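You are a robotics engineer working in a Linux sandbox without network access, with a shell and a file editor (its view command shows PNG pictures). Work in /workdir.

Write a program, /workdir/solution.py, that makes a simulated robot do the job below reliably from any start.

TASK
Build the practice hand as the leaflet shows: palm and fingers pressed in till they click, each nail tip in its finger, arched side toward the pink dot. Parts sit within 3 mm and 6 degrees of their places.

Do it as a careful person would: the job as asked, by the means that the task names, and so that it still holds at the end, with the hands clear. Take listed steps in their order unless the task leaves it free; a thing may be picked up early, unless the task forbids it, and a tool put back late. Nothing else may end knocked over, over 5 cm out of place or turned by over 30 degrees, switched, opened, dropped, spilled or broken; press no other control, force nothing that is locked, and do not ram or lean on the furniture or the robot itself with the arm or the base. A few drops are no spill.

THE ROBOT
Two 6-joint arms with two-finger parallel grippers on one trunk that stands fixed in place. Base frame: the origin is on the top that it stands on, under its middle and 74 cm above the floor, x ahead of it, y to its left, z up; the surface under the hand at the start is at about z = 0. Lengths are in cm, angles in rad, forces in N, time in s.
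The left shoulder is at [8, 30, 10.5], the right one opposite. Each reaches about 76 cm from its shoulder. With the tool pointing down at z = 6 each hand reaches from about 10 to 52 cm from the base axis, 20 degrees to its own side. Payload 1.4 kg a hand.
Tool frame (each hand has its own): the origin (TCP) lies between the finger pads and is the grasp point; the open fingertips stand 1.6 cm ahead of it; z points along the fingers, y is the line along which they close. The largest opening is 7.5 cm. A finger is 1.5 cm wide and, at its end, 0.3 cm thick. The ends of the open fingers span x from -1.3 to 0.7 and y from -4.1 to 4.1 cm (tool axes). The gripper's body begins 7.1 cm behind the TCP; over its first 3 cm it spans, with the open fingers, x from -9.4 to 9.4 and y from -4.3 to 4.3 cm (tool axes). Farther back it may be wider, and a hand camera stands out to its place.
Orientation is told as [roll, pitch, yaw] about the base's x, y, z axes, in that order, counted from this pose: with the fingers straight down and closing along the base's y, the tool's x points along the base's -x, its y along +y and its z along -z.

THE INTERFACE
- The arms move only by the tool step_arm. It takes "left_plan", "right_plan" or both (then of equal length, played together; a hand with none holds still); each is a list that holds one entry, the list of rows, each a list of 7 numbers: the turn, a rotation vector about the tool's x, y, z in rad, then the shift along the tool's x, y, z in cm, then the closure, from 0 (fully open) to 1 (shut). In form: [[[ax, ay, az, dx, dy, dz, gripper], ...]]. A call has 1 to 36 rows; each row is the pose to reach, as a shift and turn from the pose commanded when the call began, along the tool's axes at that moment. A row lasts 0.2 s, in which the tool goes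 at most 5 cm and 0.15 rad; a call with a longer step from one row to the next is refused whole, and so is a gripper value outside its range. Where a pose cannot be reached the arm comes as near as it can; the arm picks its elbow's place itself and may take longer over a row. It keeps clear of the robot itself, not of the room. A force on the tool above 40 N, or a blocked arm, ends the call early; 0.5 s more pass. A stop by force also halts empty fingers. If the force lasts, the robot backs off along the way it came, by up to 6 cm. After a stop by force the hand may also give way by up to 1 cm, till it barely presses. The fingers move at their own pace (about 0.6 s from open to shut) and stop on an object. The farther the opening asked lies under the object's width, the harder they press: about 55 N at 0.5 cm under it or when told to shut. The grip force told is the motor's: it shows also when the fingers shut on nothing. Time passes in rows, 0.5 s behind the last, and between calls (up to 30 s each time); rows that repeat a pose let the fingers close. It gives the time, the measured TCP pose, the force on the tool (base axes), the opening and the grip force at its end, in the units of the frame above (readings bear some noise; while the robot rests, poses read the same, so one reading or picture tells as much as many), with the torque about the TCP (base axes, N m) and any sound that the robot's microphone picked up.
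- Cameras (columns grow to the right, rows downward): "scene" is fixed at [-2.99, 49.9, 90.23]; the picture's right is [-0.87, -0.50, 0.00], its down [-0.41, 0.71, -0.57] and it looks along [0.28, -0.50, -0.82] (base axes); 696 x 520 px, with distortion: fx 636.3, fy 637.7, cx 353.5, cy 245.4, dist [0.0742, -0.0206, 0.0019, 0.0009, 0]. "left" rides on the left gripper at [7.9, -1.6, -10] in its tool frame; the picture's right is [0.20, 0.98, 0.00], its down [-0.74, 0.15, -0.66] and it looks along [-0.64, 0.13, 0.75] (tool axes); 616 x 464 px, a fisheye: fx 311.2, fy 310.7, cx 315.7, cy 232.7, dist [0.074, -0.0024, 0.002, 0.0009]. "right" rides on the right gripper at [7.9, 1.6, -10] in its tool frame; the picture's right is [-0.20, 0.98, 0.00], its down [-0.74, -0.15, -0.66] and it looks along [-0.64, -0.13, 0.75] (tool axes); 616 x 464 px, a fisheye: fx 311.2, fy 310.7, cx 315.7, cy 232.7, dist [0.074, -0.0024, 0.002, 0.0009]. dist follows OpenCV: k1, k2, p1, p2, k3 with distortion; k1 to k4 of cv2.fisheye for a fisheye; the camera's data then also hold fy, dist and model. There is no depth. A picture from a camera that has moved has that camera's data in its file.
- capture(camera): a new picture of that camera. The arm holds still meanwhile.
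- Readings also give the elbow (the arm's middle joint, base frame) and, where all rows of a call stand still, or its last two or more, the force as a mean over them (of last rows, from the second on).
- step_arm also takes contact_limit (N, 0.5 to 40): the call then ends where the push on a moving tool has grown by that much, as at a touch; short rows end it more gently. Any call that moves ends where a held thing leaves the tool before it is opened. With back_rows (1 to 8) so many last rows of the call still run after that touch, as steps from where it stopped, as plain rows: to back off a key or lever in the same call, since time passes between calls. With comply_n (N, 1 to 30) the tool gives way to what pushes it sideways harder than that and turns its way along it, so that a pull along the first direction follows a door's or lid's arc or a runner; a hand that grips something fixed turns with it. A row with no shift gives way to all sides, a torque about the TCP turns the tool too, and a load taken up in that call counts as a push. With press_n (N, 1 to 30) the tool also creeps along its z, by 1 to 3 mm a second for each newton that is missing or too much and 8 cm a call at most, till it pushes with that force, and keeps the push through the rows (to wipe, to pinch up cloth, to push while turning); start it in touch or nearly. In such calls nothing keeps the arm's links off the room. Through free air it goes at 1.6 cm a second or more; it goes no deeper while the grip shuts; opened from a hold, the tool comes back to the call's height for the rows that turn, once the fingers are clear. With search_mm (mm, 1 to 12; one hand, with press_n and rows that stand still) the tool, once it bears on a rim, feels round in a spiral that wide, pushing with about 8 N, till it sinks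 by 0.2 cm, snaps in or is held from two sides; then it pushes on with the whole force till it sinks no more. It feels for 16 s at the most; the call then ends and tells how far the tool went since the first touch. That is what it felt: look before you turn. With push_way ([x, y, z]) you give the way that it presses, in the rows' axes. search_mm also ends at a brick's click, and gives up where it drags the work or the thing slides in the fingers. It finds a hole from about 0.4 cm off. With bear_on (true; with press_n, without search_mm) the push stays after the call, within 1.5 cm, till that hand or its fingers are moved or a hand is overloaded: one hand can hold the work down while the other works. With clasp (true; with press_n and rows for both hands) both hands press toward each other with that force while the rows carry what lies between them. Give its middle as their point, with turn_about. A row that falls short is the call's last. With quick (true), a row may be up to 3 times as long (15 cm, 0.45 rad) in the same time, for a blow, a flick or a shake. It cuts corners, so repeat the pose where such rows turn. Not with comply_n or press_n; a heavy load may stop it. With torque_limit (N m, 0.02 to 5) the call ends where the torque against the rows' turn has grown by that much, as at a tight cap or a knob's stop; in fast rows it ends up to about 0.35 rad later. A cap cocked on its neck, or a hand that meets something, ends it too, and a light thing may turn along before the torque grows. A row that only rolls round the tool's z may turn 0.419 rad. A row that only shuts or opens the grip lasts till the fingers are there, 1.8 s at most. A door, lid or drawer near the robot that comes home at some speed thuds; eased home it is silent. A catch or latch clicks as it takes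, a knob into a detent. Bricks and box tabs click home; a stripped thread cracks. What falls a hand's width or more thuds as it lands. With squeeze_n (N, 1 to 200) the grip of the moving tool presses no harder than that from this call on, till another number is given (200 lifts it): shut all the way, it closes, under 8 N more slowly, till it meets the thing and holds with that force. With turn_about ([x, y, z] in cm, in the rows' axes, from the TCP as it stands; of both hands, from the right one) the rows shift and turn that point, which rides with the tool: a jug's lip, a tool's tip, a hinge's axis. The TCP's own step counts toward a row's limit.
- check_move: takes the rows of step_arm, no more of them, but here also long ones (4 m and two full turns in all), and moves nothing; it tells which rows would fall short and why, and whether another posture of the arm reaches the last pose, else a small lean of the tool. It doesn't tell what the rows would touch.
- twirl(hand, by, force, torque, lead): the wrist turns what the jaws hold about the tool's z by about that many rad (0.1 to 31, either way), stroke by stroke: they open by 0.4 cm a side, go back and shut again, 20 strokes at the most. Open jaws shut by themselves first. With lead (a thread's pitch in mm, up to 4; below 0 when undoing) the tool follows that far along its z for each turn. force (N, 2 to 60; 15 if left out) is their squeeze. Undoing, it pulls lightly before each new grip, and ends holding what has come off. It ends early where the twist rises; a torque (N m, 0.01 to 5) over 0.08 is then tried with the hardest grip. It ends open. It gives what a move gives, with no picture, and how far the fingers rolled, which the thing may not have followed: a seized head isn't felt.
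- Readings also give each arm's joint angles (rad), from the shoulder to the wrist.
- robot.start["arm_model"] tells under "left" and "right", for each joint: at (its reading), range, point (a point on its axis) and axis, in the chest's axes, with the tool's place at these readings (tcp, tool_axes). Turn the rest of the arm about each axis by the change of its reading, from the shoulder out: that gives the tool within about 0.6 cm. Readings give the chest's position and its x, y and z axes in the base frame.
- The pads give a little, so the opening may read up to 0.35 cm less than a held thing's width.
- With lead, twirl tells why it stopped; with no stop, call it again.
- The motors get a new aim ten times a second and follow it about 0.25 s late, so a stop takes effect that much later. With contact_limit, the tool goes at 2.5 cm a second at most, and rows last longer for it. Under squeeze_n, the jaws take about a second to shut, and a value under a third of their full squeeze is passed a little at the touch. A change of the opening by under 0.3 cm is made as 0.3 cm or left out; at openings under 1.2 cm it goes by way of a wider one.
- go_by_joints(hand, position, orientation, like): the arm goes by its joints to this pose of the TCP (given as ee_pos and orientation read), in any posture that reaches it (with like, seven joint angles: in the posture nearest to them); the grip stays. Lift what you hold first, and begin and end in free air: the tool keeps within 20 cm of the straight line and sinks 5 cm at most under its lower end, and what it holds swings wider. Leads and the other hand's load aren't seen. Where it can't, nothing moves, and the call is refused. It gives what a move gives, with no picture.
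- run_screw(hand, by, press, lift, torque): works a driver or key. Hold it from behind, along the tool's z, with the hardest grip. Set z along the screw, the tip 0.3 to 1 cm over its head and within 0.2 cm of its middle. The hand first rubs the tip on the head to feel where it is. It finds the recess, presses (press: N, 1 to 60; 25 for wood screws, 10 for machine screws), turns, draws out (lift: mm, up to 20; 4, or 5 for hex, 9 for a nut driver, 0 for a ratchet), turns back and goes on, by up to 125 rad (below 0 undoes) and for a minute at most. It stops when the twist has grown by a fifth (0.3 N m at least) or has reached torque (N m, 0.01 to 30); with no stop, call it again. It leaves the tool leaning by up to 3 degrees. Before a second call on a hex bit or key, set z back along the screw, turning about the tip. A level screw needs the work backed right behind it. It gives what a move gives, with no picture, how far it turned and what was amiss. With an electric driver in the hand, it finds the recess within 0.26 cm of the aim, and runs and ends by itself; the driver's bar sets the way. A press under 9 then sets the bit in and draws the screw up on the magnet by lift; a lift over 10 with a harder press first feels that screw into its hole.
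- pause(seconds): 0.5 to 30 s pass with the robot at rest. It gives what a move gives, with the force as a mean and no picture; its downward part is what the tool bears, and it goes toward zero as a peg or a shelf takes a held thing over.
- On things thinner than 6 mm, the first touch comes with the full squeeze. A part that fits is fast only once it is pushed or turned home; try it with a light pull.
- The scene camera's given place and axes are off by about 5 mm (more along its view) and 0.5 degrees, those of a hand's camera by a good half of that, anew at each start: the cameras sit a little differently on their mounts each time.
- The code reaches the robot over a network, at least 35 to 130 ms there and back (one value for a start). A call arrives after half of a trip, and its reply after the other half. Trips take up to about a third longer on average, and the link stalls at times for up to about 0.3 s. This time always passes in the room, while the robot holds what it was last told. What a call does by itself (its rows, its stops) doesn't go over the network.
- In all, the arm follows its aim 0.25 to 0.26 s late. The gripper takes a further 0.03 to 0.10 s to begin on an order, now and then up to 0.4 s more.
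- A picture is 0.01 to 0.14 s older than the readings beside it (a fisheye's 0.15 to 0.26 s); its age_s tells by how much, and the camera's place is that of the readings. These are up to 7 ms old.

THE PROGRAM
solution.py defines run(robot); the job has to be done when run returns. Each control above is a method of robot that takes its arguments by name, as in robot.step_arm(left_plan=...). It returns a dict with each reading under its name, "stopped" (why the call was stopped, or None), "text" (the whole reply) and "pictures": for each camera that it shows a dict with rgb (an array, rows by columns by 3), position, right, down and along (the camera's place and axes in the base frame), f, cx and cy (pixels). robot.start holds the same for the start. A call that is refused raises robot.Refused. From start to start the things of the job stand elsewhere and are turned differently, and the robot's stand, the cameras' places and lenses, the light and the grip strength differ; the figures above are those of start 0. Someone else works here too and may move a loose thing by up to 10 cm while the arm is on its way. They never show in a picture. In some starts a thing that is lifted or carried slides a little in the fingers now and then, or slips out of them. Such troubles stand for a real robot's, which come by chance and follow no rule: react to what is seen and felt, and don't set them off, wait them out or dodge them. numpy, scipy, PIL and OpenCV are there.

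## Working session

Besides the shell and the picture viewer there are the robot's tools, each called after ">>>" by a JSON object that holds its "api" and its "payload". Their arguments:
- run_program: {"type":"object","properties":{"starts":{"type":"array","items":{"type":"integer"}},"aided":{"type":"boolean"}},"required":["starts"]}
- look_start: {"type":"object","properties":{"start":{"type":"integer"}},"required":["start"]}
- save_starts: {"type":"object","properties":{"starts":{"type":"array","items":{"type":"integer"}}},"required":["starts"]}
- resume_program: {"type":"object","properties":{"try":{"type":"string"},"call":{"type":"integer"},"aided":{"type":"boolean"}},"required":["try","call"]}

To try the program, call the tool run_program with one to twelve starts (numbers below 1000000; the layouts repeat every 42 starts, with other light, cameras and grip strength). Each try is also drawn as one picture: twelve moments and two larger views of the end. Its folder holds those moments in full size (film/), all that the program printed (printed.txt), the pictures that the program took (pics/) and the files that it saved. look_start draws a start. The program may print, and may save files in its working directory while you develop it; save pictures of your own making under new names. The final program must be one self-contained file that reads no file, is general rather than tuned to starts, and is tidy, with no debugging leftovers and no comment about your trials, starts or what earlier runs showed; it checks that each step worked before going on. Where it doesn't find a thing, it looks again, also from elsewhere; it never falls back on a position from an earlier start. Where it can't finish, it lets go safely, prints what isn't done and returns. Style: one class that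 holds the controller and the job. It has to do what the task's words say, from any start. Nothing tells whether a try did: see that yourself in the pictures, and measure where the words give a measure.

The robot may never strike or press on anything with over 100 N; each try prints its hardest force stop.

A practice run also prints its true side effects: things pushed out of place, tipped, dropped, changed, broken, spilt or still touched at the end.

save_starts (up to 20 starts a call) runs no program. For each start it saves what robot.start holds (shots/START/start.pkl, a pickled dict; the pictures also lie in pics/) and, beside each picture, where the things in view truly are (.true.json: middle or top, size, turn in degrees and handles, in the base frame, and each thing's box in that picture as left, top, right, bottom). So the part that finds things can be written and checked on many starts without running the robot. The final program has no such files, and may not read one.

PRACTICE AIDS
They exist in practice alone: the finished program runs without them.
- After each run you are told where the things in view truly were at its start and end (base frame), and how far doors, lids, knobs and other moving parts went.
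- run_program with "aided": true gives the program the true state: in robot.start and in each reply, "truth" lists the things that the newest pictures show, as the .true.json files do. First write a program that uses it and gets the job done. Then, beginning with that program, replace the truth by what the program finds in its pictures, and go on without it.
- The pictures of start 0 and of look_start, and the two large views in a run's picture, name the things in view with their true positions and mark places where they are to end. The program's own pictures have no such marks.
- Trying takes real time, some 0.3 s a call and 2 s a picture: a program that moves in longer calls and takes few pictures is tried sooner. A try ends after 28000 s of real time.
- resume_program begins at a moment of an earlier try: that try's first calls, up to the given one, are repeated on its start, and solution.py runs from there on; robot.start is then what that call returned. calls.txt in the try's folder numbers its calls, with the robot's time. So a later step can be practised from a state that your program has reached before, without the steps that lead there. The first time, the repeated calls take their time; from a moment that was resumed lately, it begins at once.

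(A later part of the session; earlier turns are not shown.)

```bash
cd /workdir/dev; cat p30_vision.py p35_search.py
```

```text
# ---------------------------------------------------------------- fitting shapes to pictures

OPPONENT = np.array([[0.3, 0.5, 0.2], [1.6, -1.6, 0], [0.5, 0.5, -1.0]], np.float32)


def chroma(rgb):
    r, g, b = np.moveaxis(np.log(np.maximum(rgb, 0) + 4), -1, 0)
    return np.stack([r - g, (r + g) / 2 - b], -1)


def likeness(rgb, tones):
    """How well colours go with tones, from 0 to 1; lenient, for light and shade."""
    want = TONES[tones]
    return 1 / (1 + (norm(chroma(rgb) - want) / (0.13 + 0.35 * norm(want))) ** 4)


def sample(image, pixels):
    xy = np.asarray(pixels, np.float32)
    return cv2.remap(image, xy[..., 0], xy[..., 1], cv2.INTER_CUBIC, borderMode=cv2.BORDER_REPLICATE)


def subset(points, keep):
    return SimpleNamespace(**{key: value[keep] for key, value in vars(points).items()})


def outline(pic, mesh, T, gap):
    """Points, `gap` pixels apart, on the outline and the creases of a mesh at T in the camera's frame."""
    corners = app(T, mesh.corners)
    front = (((mesh.normals @ T[:3, :3].T) * corners[mesh.faces[:, 0]]).sum(1) < 0)[mesh.sides]
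    rim = front[:, 0] != front[:, 1]
    edge = np.flatnonzero((rim | (mesh.sharp & front[:, 0])) & (mesh.tones != UNSEEN))
    ends = corners[mesh.edges[edge]]
    lengths = norm(np.diff(project(pic, ends), axis=1))[:, 0] * (ends[..., 2].min(1) > 1)
    marks = np.r_[0, np.cumsum(lengths)]
    gap = max(gap, marks[-1] / 450)
    at = np.arange(gap / 2, marks[-1], gap)
    k = np.searchsorted(marks, at) - 1
    share, edge, a, b = ((at - marks[k]) / lengths[k])[:, None], edge[k], ends[k, 0], ends[k, 1]
    point = a + (b - a) * share
    pixel = project(pic, point)
    normal = unit(project(pic, point + 0.01 * unit(b - a)) - pixel)[:, ::-1] * [1, -1]
    face = corners[mesh.faces[np.where(front[edge, 0], *mesh.sides[edge].T)]].mean(1)
    normal *= -np.sign(((project(pic, point + 0.01 * unit(face - point)) - pixel) * normal).sum(1))[:, None]
    points = SimpleNamespace(point=point, local=app(inv(T), point), pixel=pixel, normal=normal, edge=edge,
                             share=share, tone=mesh.tones[edge], rim=rim[edge])
    return subset(points, in_picture(pic, pixel))


def depth(directions, mesh, T):
    """The distance along unit rays to a mesh; infinite where they miss it."""
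    corners, result = app(T, mesh.corners), np.full(len(directions), np.inf)
    middle = (corners.max(0) + corners.min(0)) / 2
    beyond = middle @ middle - norm(corners - middle).max() ** 2
    near = np.flatnonzero(directions @ middle > np.sqrt(beyond)) if beyond > 0 else np.arange(len(directions))
    if len(near):
        normals, faces = mesh.normals @ T[:3, :3].T, corners[mesh.faces]
        offsets = (normals * faces[:, 0]).sum(1)
        normals, faces, offsets = normals[offsets < 0], faces[offsets < 0], offsets[offsets < 0]
        walls, d = np.cross(faces, np.roll(faces, -1, 1)).astype(np.float32), directions[near].astype(np.float32)
        i, j = np.nonzero((d @ walls[:, 0].T <= 0) & (d @ walls[:, 1].T <= 0) & (d @ walls[:, 2].T <= 0))
        np.minimum.at(result, near[i], offsets[j] / np.minimum((d[i] * normals[j]).sum(1), -1e-9))
    return result


def behind_balls(points, balls):
    """Which points are hidden from the origin; both may come in stacks."""
    along = unit(points) @ np.swapaxes(balls[..., :3], -1, -2)
    clear = (norm(balls[..., :3]) ** 2 - balls[..., 3] ** 2)[..., None, :]
    return ((along > 0) & (along < norm(points)[..., None]) & (along ** 2 > clear)).any(-1)


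def seen_outline(item, gap=3.0):
    """The outline of an item, without what other things hide or nearly hide."""
    pic = item.pic
    points = outline(pic, item.mesh, item.T, gap)
    if len(points.point):
        points = subset(points, depth(unit(points.point), item.mesh, item.T) > norm(points.point) - 0.1)
        points = subset(points, ~behind_balls(points.point, pic["balls"]))
    beside = rays(pic, np.vstack([points.pixel + side * points.normal for side in (-2.5, 2.5)]))
    nearest = np.full(len(beside), np.inf)
    for other in pic["items"]:
        if other is not item:
            nearest = np.minimum(nearest, depth(beside, other.mesh, other.T))
    return subset(points, nearest.reshape(2, -1).min(0) > norm(points.point) - 0.3)


def edge_worth(points, inner, outer, contrast, plain):
    """How much steps of colour look like the edges that are expected at these points."""
    tone, rim = points.tone[:, None], points.rim[:, None]
    inside, outside = likeness(inner, tone), likeness(outer, tone)
    fits = np.where(rim, inside * (1 - 0.6 * outside * (tone != GREY)), np.maximum(inside, outside))
    return contrast ** 2 / (contrast ** 2 + plain ** 2) * (0.1 + 0.9 * fits)


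def grain(soft):
    """The usual step of colour that noise alone makes in a picture."""
    colours = cv2.blur(soft, (1, 3))[60:-60, 60:-60] @ OPPONENT.T
    return np.median(norm(colours[:, 2:] - (colours[:, 1:-1] + colours[:, :-2]) / 2))


def find_edges(pic, points, reach):
    """Adds to each point the four best steps of colour across its line: offsets in pixels, and worth."""
    steps = np.arange(-reach - 2, reach + 2.01, 0.5)
    line = points.pixel[:, None] + steps[:, None] * points.normal[:, None]
    along = (points.normal[:, ::-1] * [-1, 1])[:, None]
    profile = sum(sample(pic["soft"], line + k * along) for k in (-1, 0, 1)) / 3
    colours, at = profile @ OPPONENT.T, (steps[3:] + steps[:-3])[1:-1] / 2
    rise = norm(colours[:, 3:] - colours[:, :-3])
    beyond_noise = np.sqrt(np.maximum(rise ** 2 - (2 * pic["grain"]) ** 2, 0))
    contrast = (beyond_noise / ((colours[:, 3:, 0] + colours[:, :-3, 0]) / 2 + 25))[:, 1:-1]
    contrast *= (rise[:, 1:-1] > rise[:, :-2]) & (rise[:, 1:-1] >= rise[:, 2:])
    i, k = np.arange(len(rise))[:, None], np.argsort(-contrast * np.exp(-0.5 * (at / reach) ** 2), axis=1)[:, :4]
    a, b, c = rise[i, k], rise[i, k + 1], rise[i, k + 2]
    points.offsets = at[k] + 0.25 * np.clip((a - c) / np.minimum(a - 2 * b + c, -1e-6), -2, 2)
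    worth = edge_worth(points, profile[i, np.maximum(k - 2, 0)], profile[i, np.minimum(k + 7, len(steps) - 1)],
                       contrast[i, k], 0.05)
    points.worth = worth * np.sqrt(contrast[i, k] / (contrast[i, k].max(1, keepdims=True) + 1e-6))


def pixel_rates(pic, T, local):
    """Where points of a body appear, and how fast they move there with a small motion of the body."""
    point = app(T, local)
    pixel = project(pic, point)
    rates = np.stack([project(pic, point + 1e-3 * axis) - pixel for axis in T[:3, :3].T], -1) * 1e3
    return pixel, np.concatenate([rates, np.cross(local[:, None], rates)], -1)


def misfit(item, sigma):
    """For each point: how far off its edge lies, how sure that is, and the rates for the item's motion."""
    points = item.points
    pixel, rates = pixel_rates(item.pic, item.T, points.local)
    offsets = points.offsets - ((pixel - points.pixel) * points.normal).sum(1)[:, None]
    odds = points.worth * np.exp(-0.5 * (offsets / sigma) ** 2)
    total = odds.sum(1)
    return ((odds ** 2 * offsets).sum(1) / ((odds ** 2).sum(1) + 1e-12), total / (total + 0.15),
            np.einsum("ni,nij->nj", points.normal, rates))


def best_shift(item, points, spread):
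    """The shift in the picture, within a 2 x 2 covariance, that lays an outline best on edges."""
    reach = min(3 * np.sqrt(np.linalg.eigvalsh(spread)[1]), 60)
    step = max(1.5, reach / 16)
    shifts = np.stack(grid(*[np.arange(-(reach // step), reach // step + 1) * step] * 2), -1)
    far = ((shifts @ np.linalg.inv(spread)) * shifts).sum(1)
    shifts, far = shifts[far < 10], far[far < 10]
    points = subset(points, slice(None, None, 1 + len(points.point) // 100))
    inner, outer = (sample(item.pic["soft"], (points.pixel + side * points.normal)[:, None] + shifts)
                    for side in (-0.5 - step, 0.5 + step))
    contrast = norm((inner - outer) @ OPPONENT.T) / ((inner + outer) @ OPPONENT[0] / 2 + 25)
    return shifts[np.argmax(edge_worth(points, inner, outer, contrast, 0.12).mean(0) - 0.008 * far)]


def fit_items(items, expected, spread):
    """Moves items onto the edges in their pictures.

    Their motions (six numbers each) are known beforehand as a mean and a covariance. Gives the
    fitted motions and the weight that the pictures lend them; each item gets a score from 0 to 1.
    """
    starts, motions, size = [item.T for item in items], np.zeros(len(expected)), len(expected)
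    slots = [slice(k, k + 6) for k in range(0, size, 6)]

    def carry():
        for item, start, slot in zip(items, starts, slots):
            item.T = start @ nudge(motions[slot])

    unsure, reach = spread.copy(), 2.0
    for item, slot in zip(items, slots):
        points = seen_outline(item, 4.0)
        if len(points.point) < 12:
            continue
        rates = pixel_rates(item.pic, item.T, points.local)[1]
        mean = rates.mean(0)
        blur = mean @ unsure[slot, slot] @ mean.T + 0.5 * np.eye(2)
        if np.trace(blur) > 2.5 ** 2:
            gain = unsure[:, slot] @ mean.T @ np.linalg.inv(blur + np.eye(2))
            motions += gain @ best_shift(item, points, blur)
            unsure -= gain @ mean @ unsure[slot]
            carry()
        reach = max(reach, 2.5 * np.sqrt(np.einsum("nij,jk,nik->", rates, unsure[slot, slot], rates) / len(rates)))
    for reach in [r for r in (12, 6) if r < 1.7 * reach] + [3, 2]:
        for item in items:
            item.points = seen_outline(item, 4.0 if reach > 2 else 2.5)
            if len(item.points.point):
                find_edges(item.pic, item.points, reach)
        for sigma in np.geomspace(reach / 2, max(reach / 6, 0.6), 4):
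            weight, pull = np.zeros((size, size)), np.zeros(size)
            for item, slot in zip(items, slots):
                if len(item.points.point):
                    off, sure, rates = misfit(item, sigma)
                    rates = np.c_[rates, item.points.rim]
                    weighted = rates.T * sure * (reach > 2 or sure.mean() > 0.35) / (1.5 * sigma) ** 2
                    H, b = weighted @ rates, weighted @ off
                    swell = H[:6, 6] / (H[6, 6] + 1 / 0.25 ** 2)
                    weight[slot, slot], pull[slot] = H[:6, :6] - np.outer(swell, H[6, :6]), b[:6] - swell * b[6]
            motions = expected + spread @ np.linalg.solve(np.eye(size) + weight @ spread,
                                                          pull + weight @ (motions - expected))
            carry()
    for item in items:
        item.count = len(item.points.point)
        item.score = misfit(item, 0.8)[1].mean() if item.count else 0.0
    return motions, weight


# ---------------------------------------------------------------- searching pictures
# A picture is laid flat on the table, and the shadow that a shape would cast from the camera is slid over it.

CELL = 1 / 3
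TABLE_X, TABLE_Y = np.arange(-2, 76, CELL), np.arange(-51, 58, CELL)


def greenness(rgb):
    red, yellow = np.moveaxis(chroma(rgb), -1, 0)
    return np.clip((-red - 0.035) / 0.05, 0, 1) * (abs(yellow) < 0.25)


def evidence(rgb, tone):
    """Up to 1 where colours speak for a thing of a tone, and -1 where they show the bare table."""
    green = greenness(rgb)
    if tone == GREY:
        return np.clip((90 - rgb.mean(-1)) / 20, 0, 1) * (norm(chroma(rgb)) < 0.25) * (1 - green) - green
    nearest = norm(chroma(rgb)[..., None, :] - TONES).argmin(-1) == tone
    like = likeness(rgb, tone) * (0.6 + 0.4 * nearest)
    return like - green * (1 - like)


def cloud(mesh, tone):
    """Points all over the faces of a mesh that have a tone."""
    rng, faces = np.random.default_rng(0), mesh.corners[mesh.faces[np.unique(mesh.sides[mesh.tones == tone])]]
    areas = norm(np.cross(faces[:, 1] - faces[:, 0], faces[:, 2] - faces[:, 0])) / 2
    k = rng.choice(len(faces), int(22 * areas.sum()), p=areas / areas.sum())
    return np.einsum("ni,nij->nj", rng.dirichlet([1, 1, 1], len(k)), faces[k])


def shadow_score(signs, points, eye, seed, reach):
    """Slides the shadow of points, set about a cell, over a map of evidence: the best score and cell."""
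    points = points + [TABLE_X[seed[0]], TABLE_Y[seed[1]], 0]
    flat = eye[:2] + (points[:, :2] - eye[:2]) * eye[2] / np.maximum(eye[2] - points[:, 2:], 3)
    cells = np.rint((flat - [TABLE_X[0], TABLE_Y[0]]) / CELL).astype(int)
    low, size = cells.min(0) - 4, np.ptp(cells, axis=0) + 9
    shadow = np.zeros(size, np.float32)
    shadow[tuple((cells - low).T)] = 1
    shadow = cv2.morphologyEx(shadow, cv2.MORPH_CLOSE, np.ones((3, 3)))
    band = cv2.dilate(shadow, np.ones((7, 7))) - cv2.dilate(shadow, np.ones((3, 3)))
    shadow = cv2.blur(shadow, (3, 3)) * shadow
    window = cv2.warpAffine(signs, np.c_[np.eye(2), reach - low[::-1]], (size[::-1] + 2 * reach).tolist())
    scores = (cv2.matchTemplate(window, shadow, cv2.TM_CCORR) / shadow.sum()
              - 0.7 * cv2.matchTemplate(np.maximum(window, 0), band, cv2.TM_CCORR) / band.sum())
    return scores.max(), seed + np.unravel_index(scores.argmax(), scores.shape) - reach


def candidates(signs, kind, eye):
    """Scores and poses at which a thing may lie, by a map of evidence."""
    points = cloud(kind.mesh, kind.tone)
    middle, size = points.mean(0), np.ptp(points, axis=0).max()
    mass = cv2.GaussianBlur(np.maximum(signs, 0), (0, 0), size / 5 / CELL)
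    least, yaws, found = 0.15 * len(points) / 22 / size ** 2, np.radians(range(0, 360, 10)), []
    for _ in range(7):
        seed = np.array(np.unravel_index(mass.argmax(), mass.shape))
        if mass.max() < least:
            break
        cv2.circle(mass, seed[::-1].tolist(), int(0.6 * size / CELL), 0, -1)
        for rest in kind.rests:
            poses = pose(rz(yaws)) @ shift(*-app(rest, middle)[:2], 0) @ rest
            tried = [shadow_score(signs, app(T, points), eye, seed, int((2 + 0.3 * size) / CELL)) for T in poses]
            scores = np.array([score for score, _ in tried])
            peaks = np.flatnonzero(scores >= np.max([np.roll(scores, k) for k in range(-4, 5)], 0))
            found += [(scores[k], shift(*(tried[k][1] * CELL + [TABLE_X[0], TABLE_Y[0]]), 0) @ poses[k]) for k in peaks]
            if scores.max() < 0.2:
                break
    best = max([score for score, _ in found], default=0)
    return sorted([find for find in found if find[0] > max(0.35, best - 0.2)], key=lambda find: -find[0])[:32]
```

```bash
cd /workdir/dev; cat p50_control.py
```

```text
# ---------------------------------------------------------------- the robot and its job

# What an arm's readings leave out, joint by joint: a fixed offset, give under torque, slack and a
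# rest that changes with posture; then the shift and turn of its base. Means and deviations.
ARM_ERROR = np.array([[0] * 6, [1, 1, 0.5, 3, 5, 1], [-2.2, 0, 0, -0.2, 0, -1], [0] * 6, [0] * 6]) / 1000
ARM_DOUBT = np.array([[20, 25, 30, 35, 35, 35], [0.5, 0.5, 0.5, 1.5, 2, 1], [0.8] * 6, [1.5, 1.5, 1.5, 3, 3, 3],
                      [800, 800, 800, 15, 15, 15]]) / 1000
FRICTION_LAG = np.array([[5, 5, 5, 7, 7, 10], [0, 1.7, 1.9, 7, 7, 0]]) / 1000  # rad unloaded, and per N m
PICTURE_DOUBT = np.array([0.012] * 3 + [0.002] * 3)
EMPTY = 0.07  # jaws that shut further hold nothing
HANDOVER_COST, TRIES, ROLL_MARGIN = 2.5, 18, 10
GRIP_FORCES, TOP_FORCES, LONGEST_LEAD = (10, 15, 19, 23, 27), (15, 20, 24, 28, 32, 36), 24.0
UNSEATED = np.diag(np.square([0.05, 0.05, 0.2, 0.05, 0.05, 0.05]))
JARRED = np.diag(np.square([0.1, 0.1, 0.35, 0.22, 0.15, 0.1]))
SLIGHT = np.diag(np.square([0.1, 0.1, 0.02, 0.01, 0.01, 0.02]))


class Trouble(Exception):
    """A step went wrong, and is to be tried again; a grave one counts as several tries."""

    def __init__(self, text, weight=1):
        super().__init__(text)
        self.weight = weight


class HandBuilder:
    """Drives both arms, keeps an estimate of where everything is, and builds the practice hand."""

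    def __init__(self, robot):
        self.robot, self.rng = robot, np.random.default_rng(0)
        self.spread = np.zeros((0, 0))  # covariance of all that is estimated
        self.arms, self.things, self.cameras = {}, {}, {}
        for hand in SIDE:
            arm = SimpleNamespace(name=hand, error=ARM_ERROR.copy(), slot=self.new_slot(ARM_DOUBT.ravel()),
                                  q=None, aim=None, closure=0.0, opening=FULL_OPENING, held=None, hold=None,
                                  synced=False, friction=np.outer([-1, 1], np.ones(6)), lead=np.zeros(6))
            self.arms[hand] = arm
            self.cameras[hand] = self.new_body(hand, None, arm, nominal_mount(hand), [0.25] * 3 + [0.004] * 3)
        for name, shape in KINDS.items():
            self.things[name] = self.new_body(name, shape)
        for name, (rack, T) in RACKED.items():
            self.put(self.things[name], self.things[rack], T, IN_SEAT)
        self.unseen = [LOW_THINGS, LEAFLET_ZONE, *CORNER_WALLS]  # what may stand in the way, for all that is known
        self.shunned = []  # hands and tool poses at which something went wrong
        self.sounds, self.fit = [], None
        self.lenses = robot.start["pictures"]
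        self.gains = {name: np.ones(3) for name in self.cameras}
        self.read(robot.start)

    # ------------------------------------------------------------ the estimate

    def new_slot(self, doubt):
        size = len(self.spread)
        self.spread = np.pad(self.spread, (0, len(doubt)))
        self.spread[size:, size:] = np.diag(np.square(doubt))
        return slice(size, size + len(doubt))

    def new_body(self, name, kind, parent=None, T=None, doubt=(0,) * 6):
        """Something with a pose T on its parent (a body, an arm or the table); None while it isn't found."""
        return SimpleNamespace(name=name, kind=kind, parent=parent, T=T, slot=self.new_slot(doubt),
                               last=OPEN_TABLE, merit=0.0, sure=False, may_have_rolled=False, fell=False,
                               maybe_seated=False, clicked=False, pushed=0, unseen=0, missed=0, home=False)

    def put(self, body, parent, T, doubt):
        """Sets a body anew; its doubt is six deviations or a covariance, in its own frame."""
        body.parent, body.T = parent, T
        self.spread[body.slot] = self.spread[:, body.slot] = 0
        self.loosen(body, doubt)

    def loosen(self, body, doubt):
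        self.spread[body.slot, body.slot] += doubt if np.ndim(doubt) == 2 else np.diag(np.square(doubt))

    def reframe(self, body, T):
        """Takes a body to lie at T from where it was thought to lie, as surely as before."""
        into = adjoint(inv(T))
        body.T, self.spread = body.T @ T, self.spread.copy()
        self.spread[body.slot] = into @ self.spread[body.slot]
        self.spread[:, body.slot] = self.spread[:, body.slot] @ into.T

    def lay(self, body, T, far, turned, rolled=0.01, tilted=0.004):
        """Sets a body on the table, unsure by `far` along it, `turned` about the upright, `rolled` about its own z."""
        into = np.kron(np.eye(2), T[:3, :3].T)
        doubt = into @ np.diag(np.square([far, far, 4 * tilted, tilted, tilted, turned])) @ into.T
        doubt[5, 5] += rolled ** 2
        self.put(body, None, T, doubt)

    def lose(self, thing):
        """Gives up a thing's place; one that fell just over its rack may have dropped back into it."""
        thing.last, held = self.where(thing)[:3, 3], self.is_arm(thing.parent)
        thing.parent, thing.T, thing.sure, thing.home, thing.fell = None, None, False, False, True
        if held and thing.name in RACKED:
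            rack, T = self.things[RACKED[thing.name][0]], RACKED[thing.name][1]
            if self.is_found(rack) and norm((self.where(rack) @ T)[:3, 3] - thing.last) < 4:
                self.put(thing, rack, T, IN_SEAT)
                rack.sure = False

    def is_arm(self, body):
        return any(body is arm for arm in self.arms.values())

    def other(self, arm):
        return self.arms[OTHER[arm.name]]

    @staticmethod
    def error_terms(arm, q, lag):
        ones = np.ones_like(q)
        return np.stack([ones, weight_torque(arm.name, q) - STIFFNESS * lag, ones * np.tanh(lag / 0.004), ones], -2)

    def true_joints(self, arm, q, lag=0.0):
        return q + (self.error_terms(arm, q, lag) * arm.error[:4]).sum(-2)

    @staticmethod
    def base_error(arm):
        base = shift(*shoulder(arm.name))
        return base @ nudge(arm.error[4]) @ inv(base)

    def tool_pose(self, arm, q, lag=0.0):
        return self.base_error(arm) @ fk(arm.name, self.true_joints(arm, q, lag))

    def joints_for(self, arm, T, lag=0.0):
        """The joint readings at which the tool truly stands at T."""
        q = ik(arm.name, inv(self.base_error(arm)) @ T)
        return q - (self.error_terms(arm, q - arm.error[0], lag) * arm.error[:4]).sum(-2)

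    def where(self, body):
        if body is None:
            return np.eye(4)
        if self.is_arm(body):
            return self.tool_pose(body, body.q, body.aim - body.q)
        return self.where(body.parent) @ body.T

    def sway(self, body):
        """How a body moves in the base frame with each estimated number."""
        if body is None:
            return np.zeros((6, len(self.spread)))
        if self.is_arm(body):
            rates, lag = self.sway(None), body.aim - body.q
            joints = jacobian(body.name, self.true_joints(body, body.q, lag), np.zeros(3))
            rates[:, body.slot] = np.hstack([joints * term for term in self.error_terms(body, body.q, lag)]
                                            + [adjoint(shift(*shoulder(body.name)))])
            return rates
        rates = self.sway(body.parent)
        rates[:, body.slot] += adjoint(self.where(body))
        return rates

    def relative_sway(self, body, reference):
        return adjoint(inv(self.where(body))) @ (self.sway(body) - self.sway(reference))

    def correct(self, change):
        for arm in self.arms.values():
            arm.error = arm.error + change[arm.slot].reshape(5, 6)
        for body in [*self.cameras.values(), *self.things.values()]:
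            if body.T is not None:
                body.T = body.T @ nudge(change[body.slot])

    def memory(self):
        return (self.spread.copy(), [(arm, arm.error) for arm in self.arms.values()],
                [(body, body.T) for body in [*self.cameras.values(), *self.things.values()]])

    def recall(self, memory):
        self.spread = memory[0].copy()
        for arm, error in memory[1]:
            arm.error = error
        for body, T in memory[2]:
            body.T = T

    def found(self):
        return [thing for thing in self.things.values() if self.is_found(thing)]

    def is_found(self, body):
        return body is None or self.is_arm(body) or (body.T is not None and self.is_found(body.parent))

    # ------------------------------------------------------------ seeing

    def capture(self, name):
        return self.develop(name, self.robot.capture(camera=name)["pictures"][name])

    def develop(self, name, pic):
        soft = cv2.GaussianBlur(pic["rgb"].astype(np.float32), (0, 0), 0.6) * self.gains[name].astype(np.float32)
        return dict(pic, name=name, soft=soft, grain=grain(soft))

    def stage(self, pic):
        """Lists in a picture all that is expected in it, in the camera's frame."""
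        into = inv(self.where(self.cameras[pic["name"]]))
        shapes = [(arm, gripper_mesh(arm.opening)) for arm in self.arms.values()]
        shapes += [(thing, thing.kind.mesh) for thing in self.found()]
        pic["items"] = [SimpleNamespace(body=body, mesh=mesh, T=into @ self.where(body), pic=pic)
                        for body, mesh in shapes]
        balls = [self.arm_balls(arm, arm.q)[JAW_BALLS:] for arm in self.arms.values() if arm.name != pic["name"]]
        pic["balls"] = carried(into, np.vstack(balls + [filled(ROBOT_BODY[:2])]))
        return pic["items"]

    def match(self, pics, bodies, moved_by=None):
        """Fits bodies to pictures that were taken as the robot now stands; the estimate stays as it is."""
        items = [item for pic in pics for item in self.stage(pic) if any(item.body is body for body in bodies)
                 and in_picture(pic, project(pic, app(item.T, item.mesh.corners[::3]))).any()]
        fit = SimpleNamespace(pics=pics, items=items, change=np.zeros(len(self.spread)), gained=0.0, strain=0.0)
        if items:
            A = np.vstack([self.relative_sway(item.body, self.cameras[item.pic["name"]]) for item in items])
            shared = self.spread @ A.T
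            spread = A @ shared + np.diag(np.tile(PICTURE_DOUBT ** 2, len(items)))
            expected = np.zeros(len(A)) if moved_by is None else -A @ moved_by
            motions, weight = fit_items(items, expected, spread)
            pull = np.linalg.solve(spread, motions - expected)
            fit.change, fit.strain = shared @ pull - (0 if moved_by is None else moved_by), pull @ (motions - expected)
            fit.gained = shared @ np.linalg.solve(np.eye(len(A)) + weight @ spread, weight) @ shared.T
        return fit

    def accept(self, fit):
        self.correct(fit.change)
        self.spread = self.spread - fit.gained
        self.spread = (self.spread + self.spread.T) / 2

    # ------------------------------------------------------------ free space

    def arm_balls(self, arm, q, openings=None):
        gripper = gripper_balls(arm.name, *(openings or [arm.opening]))
        q, base = self.true_joints(arm, q), self.base_error(arm)
        links = link_balls(arm.name, q)
        links[..., :3] = links[..., :3] @ base[:3, :3].T + base[:3, 3]
        return np.concatenate([carried(base @ fk(arm.name, q), gripper), links], -2)

    def rides_on(self, body, carrier):
        return body is carrier or (body is not None and not self.is_arm(body) and self.rides_on(body.parent, carrier))

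    def obstacles(self, arm, ignore=()):
        things = [t for t in self.found() if not self.rides_on(t, arm) and not any(t is i for i in ignore)]
        return FIXTURES + self.unseen + [s for thing in things for s in placed(thing.kind.prisms, self.where(thing))]

    def room(self, arm, q, ignore=(), openings=None, partner=None):
        """The gap that postures leave to the table, the things, the other arm and the arm's own upper part."""
        other = self.other(arm)
        jaws, body, upper, fore = np.split(self.arm_balls(arm, q, openings), [-LINK_BALLS - BODY_BALLS, -LINK_BALLS, 4 - LINK_BALLS], -2)
        if arm.held is not None and not any(arm.held is i for i in ignore):
            jaws = np.concatenate([carried(self.tool_pose(arm, q) @ arm.held.T, arm.held.kind.balls), jaws], -2)
        hand = np.concatenate([jaws[..., ::3, :], body], -2)[..., None, :]
        upper = np.concatenate([upper, fore[..., :1, :]], -2)[..., None, :, :]
        own = (norm(hand[..., :3] - upper[..., :3]) - hand[..., 3] - upper[..., 3]).min((-1, -2))
        balls = np.concatenate([jaws, np.concatenate([body, fore], -2) + [0, 0, 0, 0.7]], -2)
        partner = self.arm_balls(other, other.q) if partner is None else partner
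        return np.min([gap_to_table(balls), gap_to_prisms(balls, self.obstacles(arm, ignore), 3.0),
                       gap_to_balls(balls, partner, 3.0), own], 0)

    # ------------------------------------------------------------ moving

    def read(self, reply):
        self.reply = reply
        self.sounds += re.findall("snap|pop|thud", str(reply.get("heard")))
        for hand, arm in self.arms.items():
            R = Rotation.from_euler("xyz", reply[hand + "_orientation"]).as_matrix() @ DOWN
            q, arm.opening = ik(hand, pose(R, reply[hand + "_ee_pos"])), reply[hand + "_grip_width"]
            if arm.q is not None:
                keep, rest = np.exp(-max(norm(q - arm.q) - 0.004, 0) / 0.8), np.arange(18, 24) + arm.slot.start
                arm.error[3] *= keep
                self.spread[rest] *= keep
                self.spread[:, rest] *= keep
                self.spread[rest, rest] += (1 - keep ** 2) * ARM_DOUBT[3] ** 2
            arm.q = q
            if not arm.synced:
                arm.aim, arm.lead = q, np.zeros(6)
        return reply

    def sync(self, arm):
        """Gives the arm its present pose as its aim, so that later rows count from a known pose."""
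        T = fk(arm.name, arm.q)
        try:
            reply = self.robot.go_by_joints(hand=arm.name, position=T[:3, 3].tolist(),
                                            orientation=Rotation.from_matrix(T[:3, :3] @ DOWN).as_euler("xyz").tolist())
        except self.robot.Refused:
            return
        arm.aim, arm.synced = arm.q, not reply["stopped"]
        self.read(reply)

    def play(self, aims, **options):
        """Sends rows of joint aims, by hand; tells whether all of them were played."""
        for hand in aims:
            if not self.arms[hand].synced:
                self.sync(self.arms[hand])
        aims = {hand: self.short_rows(self.arms[hand], rows) for hand, rows in aims.items()}
        count = max(len(rows) for rows in aims.values())
        for first in range(0, count, 36):
            plans = {}
            for hand, rows in aims.items():
                arm = self.arms[hand]
                rows = rows[np.minimum(np.arange(first, min(first + 36, count)), len(rows) - 1)]
                steps = twist(inv(fk(hand, arm.aim)) @ fk(hand, rows))
                plans[hand + "_plan"] = [np.c_[steps[:, 3:], steps[:, :3], np.full(len(rows), arm.closure)].tolist()]
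                arm.aim = rows[-1]
            reply = self.robot.step_arm(**plans, **options)
            whole = not reply["stopped"] and not any(re.search("out of reach|leant on", key) and hand in key
                                                     for key in reply for hand in aims)
            for hand in aims:
                self.arms[hand].synced &= whole
            self.read(reply)
            self.check_holds()
            if not whole:
                return False
        return True

    def check_holds(self):
        stopped = str(self.reply["stopped"])
        for arm in self.arms.values():
            part = arm.held
            if part is not None and (arm.opening < EMPTY or ("left the tool" in stopped and f"({arm.name} " in stopped)):
                arm.held = arm.hold = None
                if part.parent is arm:
                    self.lose(part)
                    raise Trouble(f"the {part.name} slipped out of the {arm.name} hand")

    @staticmethod
    def short_rows(arm, rows):
        """Splits the rows that would step too far."""
        rows = np.vstack([arm.aim, rows])
        T = fk(arm.name, rows)
        steps = twist(inv(T[:-1]) @ T[1:])
        sizes = np.maximum(norm(steps[:, :3]) / 4.9, norm(steps[:, 3:]) / 0.147)
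        parts = np.where(sizes < 1, 1, np.ceil(1.3 * sizes)).astype(int)
        return np.vstack([np.linspace(a, b, n + 1)[1:] for a, b, n in zip(rows, rows[1:], parts)])

    @staticmethod
    def paced(arm, way, pace):
        """Rows along a way through joint space, easing in and out; at pace 1 they are nearly the longest allowed."""
        way = np.vstack([way[:1]] + [between(a, b, 0.02) for a, b in zip(way, way[1:])])
        T = fk(arm.name, way)
        steps = twist(inv(T[:-1]) @ T[1:])
        costs = np.max([norm(steps[:, :3]) / 4.2, norm(steps[:, 3:]) / 0.125, abs(np.diff(way, axis=0)).max(1) / 0.16], 0)
        marks = np.r_[0, np.cumsum(costs + 1e-9)]
        count = int(np.ceil(marks[-1] / pace)) + 2
        speeds = np.minimum(np.minimum(np.arange(1, count + 1), np.arange(count, 0, -1)) * 0.5, 1)
        speeds[[0, -1]] = 0.35
        at = np.cumsum(speeds) / speeds.sum() * marks[-1]
        return np.stack([np.interp(at, marks, joint) for joint in way.T], -1)

    @staticmethod
    def lags(arm, q):
        """How far friction holds each joint back on its way down and on its way up."""
        return arm.friction * (FRICTION_LAG[0] + FRICTION_LAG[1] * abs(weight_torque(arm.name, q)))

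    def led(self, arm, rows):
        """Aims that run ahead of the wanted joint angles by what friction holds each joint back."""
        aims, last = [], arm.q
        arm.lead = np.clip(arm.aim - arm.q, *self.lags(arm, arm.q))
        for q in rows:
            arm.lead = np.clip(arm.lead + 6 * (q - last), *self.lags(arm, q))
            aims.append(q + arm.lead)
            last = q
        return aims

    def follow(self, ways, pace=1.0, hold=2, learn=True):
        """Takes arms from where they are along ways through joint space; if hindered, they back off."""
        aims, moving, tracks = {}, {}, {}
        for hand, way in ways.items():
            arm = self.arms[hand]
            if not arm.synced:
                self.sync(arm)
            way = np.vstack([arm.q, way])
            moving[hand], tracks[hand] = way[-1] - way[-2], self.paced(arm, way, pace)
            rows = self.led(arm, tracks[hand])
            aims[hand] = rows + rows[-1:] * hold
        whole = self.play(aims)
        for hand in () if whole else ways:
            reached = norm(tracks[hand] - self.arms[hand].q).argmin()
            self.play({hand: tracks[hand][reached::-1][:int(5 / pace)]})
        for hand in ways if whole and learn else ():
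            arm = self.arms[hand]
            seen = np.clip(abs(arm.friction) * (arm.aim - arm.q) / self.lags(arm, arm.q), 0.3, 2)
            for friction, share, sign in zip(arm.friction, seen, (-1, 1)):
                friction += 0.2 * (sign * share - friction) * (sign * moving[hand] > 0.03)
        return whole

    def rest_postures(self, arm):
        s = SIDE[arm.name]
        return np.array([[yaw * s, q2, q3, q4, 0, 0] for yaw in (0.5, 0, -0.5)
                         for q2, q3, q4 in ((-0.5, 1.6, 1.0), (0.0, 1.1, 1.2))])

    def route(self, arm, goal):
        ends = self.tool_pose(arm, np.array([arm.q, goal]))
        exits = self.joints_for(arm, np.vstack([shift(0, 0, up) @ ends @ shift(0, 0, -back)
                                                for up, back in ((0, 4), (0, 8), (4, 0), (8, 0), (5, 5))]))
        vias = np.vstack([exits[margin(exits) > 0.05], self.rest_postures(arm)])
        return find_route(arm.q, goal, lambda q: self.room(arm, q), vias, self.rng)

    def park(self, arm):
        rest = self.rest_postures(arm)[0]
        if abs(arm.q - rest).max() > 0.05:
            way, other = self.route(arm, rest), self.other(arm)
            if way is None and other.held is None:
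                clear = self.route(other, self.rest_postures(other)[0])
                way = clear and self.follow({other.name: clear}) and self.route(arm, rest)
            if not way or not self.follow({arm.name: way}, hold=0, learn=False):
                raise Trouble(f"the {arm.name} arm can't go to its rest")

    def travel(self, arm, goal, onward=()):
        """Takes an arm to a posture; the other makes way if it stands near that or the onward postures."""
        other = self.other(arm)
        if margin(goal) < -0.01 or self.room(arm, goal, partner=NOBODY) < -0.1:
            raise Trouble(f"no room for the {arm.name} arm")
        balls = self.arm_balls(arm, np.vstack([goal, *onward]))
        if other.held is None and gap_to_balls(balls, self.arm_balls(other, other.q)).min() < 2.5:
            self.park(other)
        way = self.route(arm, goal)
        if way is None and other.held is None:
            self.park(other)
            way = self.route(arm, goal)
        if way is None:
            raise Trouble(f"no free way for the {arm.name} arm")
        if not self.follow({arm.name: way}):
            self.shunned.append((arm, self.tool_pose(arm, goal)))
            raise Trouble(f"the {arm.name} arm was stopped: {self.reply['stopped']}")

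    def line(self, arm, *corners):
        """Joint angles that take the tool straight from pose to pose, beginning where it is."""
        poses = [self.where(arm)]
        for corner in corners:
            start, step = poses[-1], twist(inv(poses[-1]) @ corner)
            count = 1 + int(norm(step[:3]) / 0.5 + norm(step[3:]) / 0.05)
            poses += list(start @ nudge(np.linspace(0, 1, count + 1)[1:, None] * step))
        return np.clip(self.joints_for(arm, np.array(poses[1:])), LOW, HIGH)

    def glide(self, arm, *corners, pace=0.2):
        if not self.follow({arm.name: self.line(arm, *corners)}, pace, learn=False):
            raise Trouble(f"the {arm.name} arm didn't get all the way")

    def ready_jaws(self, arm, opening):
        """Opens or shuts empty jaws where they meet nothing."""
        if abs(opening - arm.opening) > 0.2:
            if self.room(arm, arm.q, openings=list(np.linspace(arm.opening, opening, 4))) < 0.8:
                self.park(arm)
            self.set_jaws(arm, opening)

    def set_jaws(self, arm, opening):
        arm.closure = float(np.clip(1 - opening / FULL_OPENING, 0, 1))
        self.play({arm.name: [arm.aim] * 2})
```

```bash
cd /workdir/dev; cat p55_look.py p57_find.py
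```

```text
    # ------------------------------------------------------------ looking

    def balance(self, pic):
        """Sets a camera's white from the green of the table."""
        x, y = grid(np.arange(5.0, 55), np.arange(-45.0, 55))
        pixels = project(pic, app(inv(self.where(self.cameras[pic["name"]])), np.c_[x, y, 0 * x]))
        colours = sample(cv2.blur(pic["rgb"].astype(np.float32), (5, 5)), pixels[None, in_picture(pic, pixels)])[0]
        colours = colours[colours[:, 1] > 0.6 * np.percentile(colours[:, 1], 90)]
        redness = chroma(colours)[:, 0]
        table = np.median(colours[redness < np.percentile(redness, 10) + 0.06], 0)
        red, yellow = TONES[TABLE]
        self.gains[pic["name"]] = (124 * np.exp([red, 0, red / 2 - yellow]) - 4) / table

    def calibrate_cameras(self):
        """Finds how each hand's camera sits from its own jaws, at two openings."""
        for closure in (0.5, 0.0):
            for arm in self.arms.values():
                arm.closure = closure
            self.play({hand: [arm.aim] * 5 for hand, arm in self.arms.items()})
            for hand, arm in self.arms.items():
                pic = self.capture(hand)
                for _ in range(2):
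                    self.accept(self.match([pic], [arm]))

    def share_seen(self, arm, eyes, points, hiding):
        """For camera poses, the share of the points that neither the gripper nor the given balls hide."""
        local, pic = app(inv(eyes), points), self.lenses[arm.name]
        seen = in_picture(pic, project(pic, local), 20) & ~behind_balls(local, carried(inv(eyes), hiding))
        for opening in (arm.opening - 0.8, arm.opening + 0.8):
            ahead = depth(unit(local).reshape(-1, 3), gripper_mesh(opening), inv(self.cameras[arm.name].T))
            seen &= ahead.reshape(seen.shape) > norm(local)
        return seen.mean(-1)

    def viewpoints(self, arm, points, reach, dips, ignore=(), partner=None, count=4000):
        """Free postures whose camera looks at some points: joints, camera poses and the share seen."""
        heading, dip, roll, far, x, y = self.rng.uniform([-np.pi, dips[0], -np.pi, reach[0], -0.15, -0.25],
                                                         [np.pi, dips[1], np.pi, reach[1], 0.5, 0.25], (count, 6)).T
        R = rz(heading) @ ry(dip + np.pi / 2) @ rz(roll)
        eyes = pose(R @ rx(-x) @ ry(y), points.mean(0) - far[:, None] * R[:, :, 2])
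        q = self.joints_for(arm, eyes @ inv(self.cameras[arm.name].T))
        k = np.flatnonzero(margin(q) > 0.08)[:400]
        k = k[self.room(arm, q[k], partner=None if partner is None else np.vstack(partner)) > 2.5][:150] if len(k) else k
        if not len(k):
            return q[k], eyes[k], far[k]
        other = self.other(arm)
        hiding = [carried(self.where(t), t.kind.balls) for t in self.found() if not any(t is i for i in ignore)]
        hiding = np.vstack(hiding + [self.arm_balls(other, other.q) if partner is None else partner[1]])
        hiding = hiding[norm(hiding[:, :3] - points.mean(0)) < reach[1] + 4]
        return q[k], eyes[k], self.share_seen(arm, eyes[k], points, hiding)

    def settle(self):
        self.read(self.robot.pause(seconds=0.6))

    def watch(self, arm, points, reach, dips, ignore=(), partner=None, prefer=None):
        """Takes an arm's camera to where it sees some points well; prefer(ways) rates the sides to look from."""
        q, eyes, share = self.viewpoints(arm, points, reach, dips, ignore, partner, 8000)
        ways = eyes[:, :3, 3] - points.mean(0)
        merit = 3 * share - 0.06 * norm(ways) - 0.1 * norm(q - arm.q) + (prefer(unit(ways)) if prefer else 0)
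        for k in np.argsort(-merit)[:4]:
            if share[k] > 0.5:
                way = self.route(arm, q[k])
                if way is not None:
                    return self.follow({arm.name: way})
        return False

    @staticmethod
    def quality(fit, *bodies):
        """How well the outlines of bodies lie on edges, from 0 to 1; a short outline counts for less."""
        items = [item for item in fit.items if any(item.body is body for body in bodies)]
        return sum(item.score * item.count for item in items) / (6 + sum(item.count for item in items))

    def explain(self, pics, body, about, story, start):
        """Fits pictures under one story of what has moved, beginning from a change of the estimate."""
        self.loosen(body, story.doubt)
        for thing in about:
            if thing.parent is None and thing is not body:
                self.loosen(thing, story.nudged * np.array([1, 1, 0, 0, 0, 0.2]))
        for pic in pics:
            offsets = self.arms[pic["name"]].slot.start + np.arange(6)
            self.spread[offsets, offsets] += story.astray ** 2
        self.correct(start)
        fit = self.match(pics, [body, *about], start)
        flaws = sum(max(0.7 - item.score, 0) * min(item.count / 150, 1) for item in fit.items)
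        merit = self.quality(fit, body) - 0.5 * flaws - story.price - 0.0015 * fit.strain
        return SimpleNamespace(merit=merit, fit=fit, story=story, change=start + fit.change, memory=self.memory())

    def recognise(self, pics, body, about, doubt, wider=()):
        """Takes in what pictures show of a body and those about it.

        It may have moved as far as `doubt` says. While that fits badly, less likely stories are tried: the
        things about it were nudged, the arms are astray, or one of the `wider` doubts holds.
        """
        def story(doubt, price, nudged=0.0, astray=0.0, scatter=0.0):
            return SimpleNamespace(doubt=doubt, price=price, nudged=nudged, astray=astray, scatter=scatter)

        self.snapshot(pics, body, about, doubt, wider)  # DEV
        stories = [story(0.03 * doubt, 0), story(doubt, 0.015), story(doubt, 0.03, 0.25), None, story(doubt, 0.03, astray=0.008),
                   story(doubt, 0.05, 1.0), story(doubt, 0.05, astray=0.025), story(doubt, 0.015, scatter=1), None]
        for k, wide in enumerate(wider):
            stories += [story(wide, 0.04, scatter=1)] + [None] * (k % 2)
        memory, best = self.memory(), None
        for attempt, told in enumerate(stories):
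            start = np.zeros(len(self.spread)) if told else best.change.copy()
            start[body.slot] += self.rng.multivariate_normal(np.zeros(6), (told or best.story).doubt) * (told.scatter if told else 0.2)
            trial = self.explain(pics, body, about, told or best.story, start)
            self.recall(memory)
            best = trial if best is None or trial.merit > best.merit else best
            if best.merit > (0.62 if attempt < 8 else 0.5) and best.fit.strain < (30 if attempt < 8 else 60):
                break
        self.recall(best.memory)
        self.seen(pics, best.fit, body, f"{attempt}{'n' * (best.story.nudged > 0)}{'a' * (best.story.astray > 0)}")  # DEV
        if self.quality(best.fit, body) < 0.44:
            self.recall(memory)
            return False
        self.accept(best.fit)
        self.fit = best.fit
        return True

    def check_roll(self, part):
        """Tries a finger that has lain loose at several rolls in the latest pictures; the ledge at its tip tells."""
        if not part.may_have_rolled:
            return
        memory, tried = self.memory(), []
        for roll in np.arange(0, 6, np.pi / (4 if part.parent is None else 2)):
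            self.reframe(part, pose(rz(roll)))
            self.loosen(part, [0.01, 0.01, 0.02, 0.005, 0.005, 0.25])
            fit = self.match(self.fit.pics, [part])
            merit = sum(item.count * (item.score - 0.35) for item in fit.items) - ROLL_MARGIN * (roll > 0)
            tried.append(SimpleNamespace(roll=roll, merit=merit, fit=fit, memory=self.memory()))
            self.recall(memory)
        best = max(tried, key=lambda trial: trial.merit)
        print('   roll', [round(t.merit + ROLL_MARGIN - tried[0].merit) for t in tried[1:]])  # DEV
        if best is not tried[0]:
            self.recall(best.memory)
            self.accept(best.fit)
            raise Trouble(f"the {part.name} is turned another way")
        rival = max(trial.merit for trial in tried if np.cos(trial.roll) < 0.1)
        part.may_have_rolled = part.parent is None or best.merit - rival < 3 * ROLL_MARGIN

    def shows(self, body):
        """Whether the latest pictures leave it open that a body is where it is thought to be."""
        items = [item for item in self.fit.items if item.body is body]
        return sum(item.count for item in items) < 40 or self.quality(self.fit, body) > 0.3

    def study(self, arms, body, about, doubt, wider=()):
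        self.settle()
        return self.recognise([self.capture(arm.name) for arm in arms], body, about, doubt, wider)

    def family(self, body):
        """The things that belong with a body: all that stands on the same thing on the table."""
        while body.parent is not None and not self.is_arm(body.parent):
            body = body.parent
        return [thing for thing in self.found() if self.rides_on(thing, body)]

    # ------------------------------------------------------------ finding

    def hidden(self, pic, points, near, support=None):
        """Pixels of points, and which of them are out of sight, far off or over 14 cm from `near`."""
        eye = self.where(self.cameras[pic["name"]])
        balls = [self.arm_balls(arm, arm.q)[:JAW_BALLS if arm.name == pic["name"] else None] for arm in self.arms.values()]
        balls += [carried(self.where(t), t.kind.balls) for t in self.found() if t is not support] + [filled(ROBOT_BODY)]
        balls = carried(inv(eye), np.vstack(balls) + [0, 0, 0, 0.35]).astype(np.float32)
        local = app(inv(eye), points).astype(np.float32)
        pixels = project(pic, local)
        hidden = ~in_picture(pic, pixels) | (local[:, 2] < 1) | (norm(local) > 2 * eye[2, 3])
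        if near is not None:
            hidden |= norm((points - near)[:, :2]) > 14
        if support is not None:
            hidden |= distance(placed(support.kind.prisms, self.where(support))[0], points) > 4
        for k in np.array_split(np.flatnonzero(~hidden), 20):
            hidden[k] = behind_balls(local[k], balls)
        return pixels, hidden

    def flattened(self, pic, near, support):
        """A picture laid flat on the table or on a support's top: the height, the colours and which cells show."""
        level = 0.0 if support is None else 2 * support.kind.prisms[0].half[2]
        pixels, hidden = self.hidden(pic, np.stack(grid(TABLE_X, TABLE_Y, [level]), -1), near, support)
        shape = len(TABLE_X), len(TABLE_Y)
        return level, sample(pic["soft"], pixels.reshape(*shape, 2)), ~hidden.reshape(shape)

    def supports(self):
        return [thing for thing in self.found() if thing.name in SUPPORTS]

    def lay_found(self, thing, T, far, turned):
        solids = [placed(support.kind.prisms, self.where(support))[0] for support in self.supports()]
        leaning = thing.fell and gap_to_prisms(carried(T, thing.kind.balls), solids) < 0.4
        self.lay(thing, T, far, turned, 0.01 if thing.kind.slot is None else 2.5 * turned, 0.15 if leaning else 0.004)
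        thing.may_have_rolled = thing.kind.rolls

    def toward_dot(self, pic, T):
        """Turns a pose of the stand to where its pink dot shows; None if it doesn't."""
        poses = T @ pose(rz(np.radians(range(0, 360, 3))))
        points = app(inv(self.where(self.cameras[pic["name"]])) @ poses, oval(0.5, 0.9, 1.37, 0, -4.42, 8))
        pink = likeness(sample(pic["soft"], project(pic, points)), PINK).mean(1)
        return poses[pink.argmax()] if pink.max() > 0.4 else None

    def search(self, pic, things, near=None):
        """Looks for things on the table in a picture, all over it or within 14 cm of a point.

        Earlier finds vie with the new ones, unless the picture shows their place from near by.
        """
        self.snapshot([pic], things, near, None)  # DEV
        eye, finds = self.where(self.cameras[pic["name"]])[:3, 3], []
        before = [thing.T if thing.parent is None else None for thing in things]
        for thing in things:
            thing.T, thing.sure = None, False
        maps = [self.flattened(pic, near, support) for support in [None] + self.supports() * any(t.fell for t in things)]
        for thing, last in zip(things, before):
            if last is not None and (near is None or self.hidden(pic, app(last, thing.kind.balls[:, :3]), near)[1].mean() > 0.3):
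                finds.append((thing.merit * (near is None), 1.0, thing, last))
            tried = []
            for level, colours, shown in maps if thing.fell else maps[:1]:
                signs = (evidence(colours, thing.kind.tone) * shown).astype(np.float32)
                tried += [(score, shift(0, 0, level) @ T) for score, T in candidates(signs, thing.kind, eye - level * Z)]
            for score, T in [(score, self.toward_dot(pic, T)) for score, T in tried[:3]] if thing.name == "stand" else tried:
                if T is not None:
                    self.lay_found(thing, T, 0.3, 0.12)
                    family = self.family(thing)
                    fit = self.match([pic], family)
                    quality = np.mean([self.quality(fit, thing), self.quality(fit, *family)])
                    finds.append((score + 2 * quality, quality, thing, T @ nudge(fit.change[thing.slot])))
            thing.T = None
        for merit, quality, thing, T in sorted(finds, key=lambda find: -find[0]):
            taken = [s for other in self.found() for s in placed(other.kind.prisms, self.where(other))]
            if thing.T is None and quality > 0.58 and gap_to_prisms(carried(T, thing.kind.balls), taken) > -0.4:
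                self.lay_found(thing, T, 0.4, 0.05)
                thing.merit = merit
        self.searched(pic, things, finds)  # DEV

    def search_leaflet(self, pic):
        """The leaflet is a printed sheet that leans back from an edge with bare table before it."""
        light, green = np.log(pic["soft"].mean(-1) + 15), greenness(pic["soft"])
        printed = cv2.blur((abs(cv2.GaussianBlur(light, (0, 0), 2.5) - light) > 0.1).astype(np.float32), (31, 31))
        signs = np.dstack([(1 - green) * np.clip(15 * printed - 0.3, -0.3, 1) - green, green]).astype(np.float32)
        x, up = grid(np.linspace(-20, 20, 7), [0.8, 4, 9, 15])
        sheet = np.c_[x, np.outer(up, [np.sin(0.47), np.cos(0.47)])]
        border = np.vstack([np.c_[np.linspace(-21, 21, 12), np.full(12, -1.0), np.zeros(12)],
                            [[x, y, 0] for x in (-22.5, 22.5) for y in (0, 1, 2)]])
        into, best = inv(self.where(self.cameras[pic["name"]])), np.array([54, 0, -np.pi / 2])
        for spans, counts in (([21, 45, 0.9], (29, 37, 25)), ([2, 4, 0.1], (11, 11, 11))):
            places = best + np.stack(grid(*[np.linspace(-span, span, n) for span, n in zip(spans, counts)]), -1)
            poses, scores = pose(rz(places[:, 2]), places * [1, 1, 0]), 0
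            for layer, points in enumerate((sheet, border)):
                pixels = project(pic, app(into @ poses, points))
                scores = scores + (sample(signs, pixels)[..., layer] * in_picture(pic, pixels)).mean(1)
            best = places[scores.argmax()]
        return scores.max(), poses[scores.argmax()]

    def find_leaflet(self):
        best = (0.0, shift(54, -15, 0) @ pose(rz(-np.pi / 2)))
        for arm in [self.arms["right"], self.arms["left"]] * 2:
            points = app(best[1], np.stack(grid([-23, -10, 10, 23], [0], [0, 10]), -1))
            if self.watch(arm, points, (32, 48), (0.3, 0.9), prefer=lambda ways: -ways @ best[1][:3, 1]):
                self.settle()
                pic = self.capture(arm.name)
                best = max(best, self.search_leaflet(pic), key=lambda find: find[0])
                self.leaflet_seen(pic, best)  # DEV
            self.park(arm)
            if best[0] > 1.6:
                break
        if best[0] > 1.2:
            self.lay(self.things["leaflet"], best[1], 1.0, 0.04)
            self.unseen = [s for s in self.unseen if s is not LEAFLET_ZONE]

    def look_at(self, points, reach, dips, ignore=(), prefer=None):
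        """A picture of some points by the nearest free hand that can see them; None if none can."""
        for arm in sorted(self.arms.values(), key=lambda arm: norm(points.mean(0) - shoulder(arm.name))):
            if arm.held is None:
                self.park(self.other(arm))
                self.ready_jaws(arm, max(arm.opening, 3.0))
                if self.watch(arm, points, reach, dips, ignore, prefer=prefer):
                    self.settle()
                    return self.capture(arm.name)
        return None

    def hunt(self, things, first):
        """Looks over the table from one place after another, beginning near a point, till things are found."""
        spots = sorted(np.stack(grid([14.0, 34, 54], [-36.0, -12, 12, 36], [0]), -1), key=lambda spot: norm(spot - first))
        for spot in [first * [1, 1, 0]] + spots * 2:
            missing = [thing for thing in things if thing.T is None]
            pic = missing and self.look_at(spot + oval(10, 10, 0, count=8), (26, 36), (0.8, 1.5))
            missing += [t for t in self.found() if t.parent is None and not t.sure and t.kind.tone != GREY
                        and any(t.kind.tone == lost.kind.tone for lost in missing)]
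            for group in ([t for t in missing if not t.kind.holds], [t for t in missing if t.kind.holds]):
                if pic and group:
                    self.search(pic, group)

    def locate(self, part):
        """Makes sure of a part's place from near by, and hunts for it if it isn't there."""
        def there(pic):
            return (self.is_found(part) and (part is root or self.recognise([pic], root, self.family(root), SLIGHT))
                    and self.recognise([pic], part, self.family(part), SLIGHT, [JARRED] * 12 * (part is not root)))

        for attempt in range(6):
            root = part.parent or part
            if not self.is_found(root):
                self.hunt([root], root.last)
            if not self.is_found(root):
                break
            root.last = self.where(root)[:3, 3]
            pic = self.look_at(app(self.where(part), part.kind.balls[:, :3]), (16, 24 + 3 * attempt),
                               (0.6, 1.4) if part is root else (0.35, 0.8), self.family(part))
            if pic is None:
                continue
            if part is root or not there(pic):
                twins = [t for t in self.found() if t.parent is None and t is not root and t.kind.slot is not None]
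                self.search(pic, [root] + twins * (root.kind.slot is not None), root.last)
                if not there(pic):
                    if attempt >= 2 and part is not root and self.is_found(part):
                        self.lose(part)
                    continue
            root.sure = True
            return self.check_roll(part)
        raise Trouble(f"the {part.name} wasn't found", 5)

    def calibrate_arm(self, arm):
        """Learns an arm's errors by looking at the stand from several sides."""
        stand, sides = self.things["stand"], []
        for _ in range(9):
            points = app(self.where(stand), np.vstack([oval(6, 6, 1, count=8), [[0, 0, 7], [0, -4.4, 1.5]]]))
            if len(sides) < 5 and self.watch(arm, points, (20, 30), (0.5, 1.4), [stand], prefer=lambda ways: 2 * np.min(
                    [norm(ways - side) for side in sides or [-Z]], 0)):
                self.settle()
                pic = self.capture(arm.name)
                self.snapshot([pic], stand, [], 'cal'); self.shots += 1  # DEV
                fit = self.match([pic], [stand])
                self.correct(fit.change)
                again = self.match([pic], [stand], fit.change)
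                print('   cal', arm.name, '%.2f %.0f' % (self.quality(again, stand), again.strain))  # DEV
                if self.quality(again, stand) > 0.6:
                    self.accept(again)
                    sides.append(unit(self.where(self.cameras[arm.name])[:3, 3] - points.mean(0)))
                else:
                    self.correct(-fit.change)
        self.park(arm)

    def survey(self):
        """Calibrates the cameras and the arms, and finds all the things."""
        for hand in SIDE:
            self.balance(self.develop(hand, self.lenses[hand]))
        self.follow({hand: np.vstack([self.line(arm, shift(-3, 0, 5) @ self.where(arm)), self.rest_postures(arm)[0]])
                     for hand, arm in self.arms.items()})
        self.calibrate_cameras()
        stand = self.things["stand"]
        self.hunt([stand], np.array([32.0, 8, 0]))
        if stand.T is None:
            raise Trouble("the stand wasn't found")
        self.lay(stand, stand.T, 2.5, 0.08)
        self.unseen = [LOW_THINGS, LEAFLET_ZONE, *placed([BACK_WALL], stand.T)]
        for arm in self.arms.values():
            self.park(self.other(arm))
            self.calibrate_arm(arm)
        stand.sure = True
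        self.find_leaflet()
        self.hunt([thing for thing in self.things.values() if thing.parent is None and thing.name != "leaflet"], stand.T[:3, 3])
        self.unseen = [s for s in self.unseen if s is not LOW_THINGS]
```

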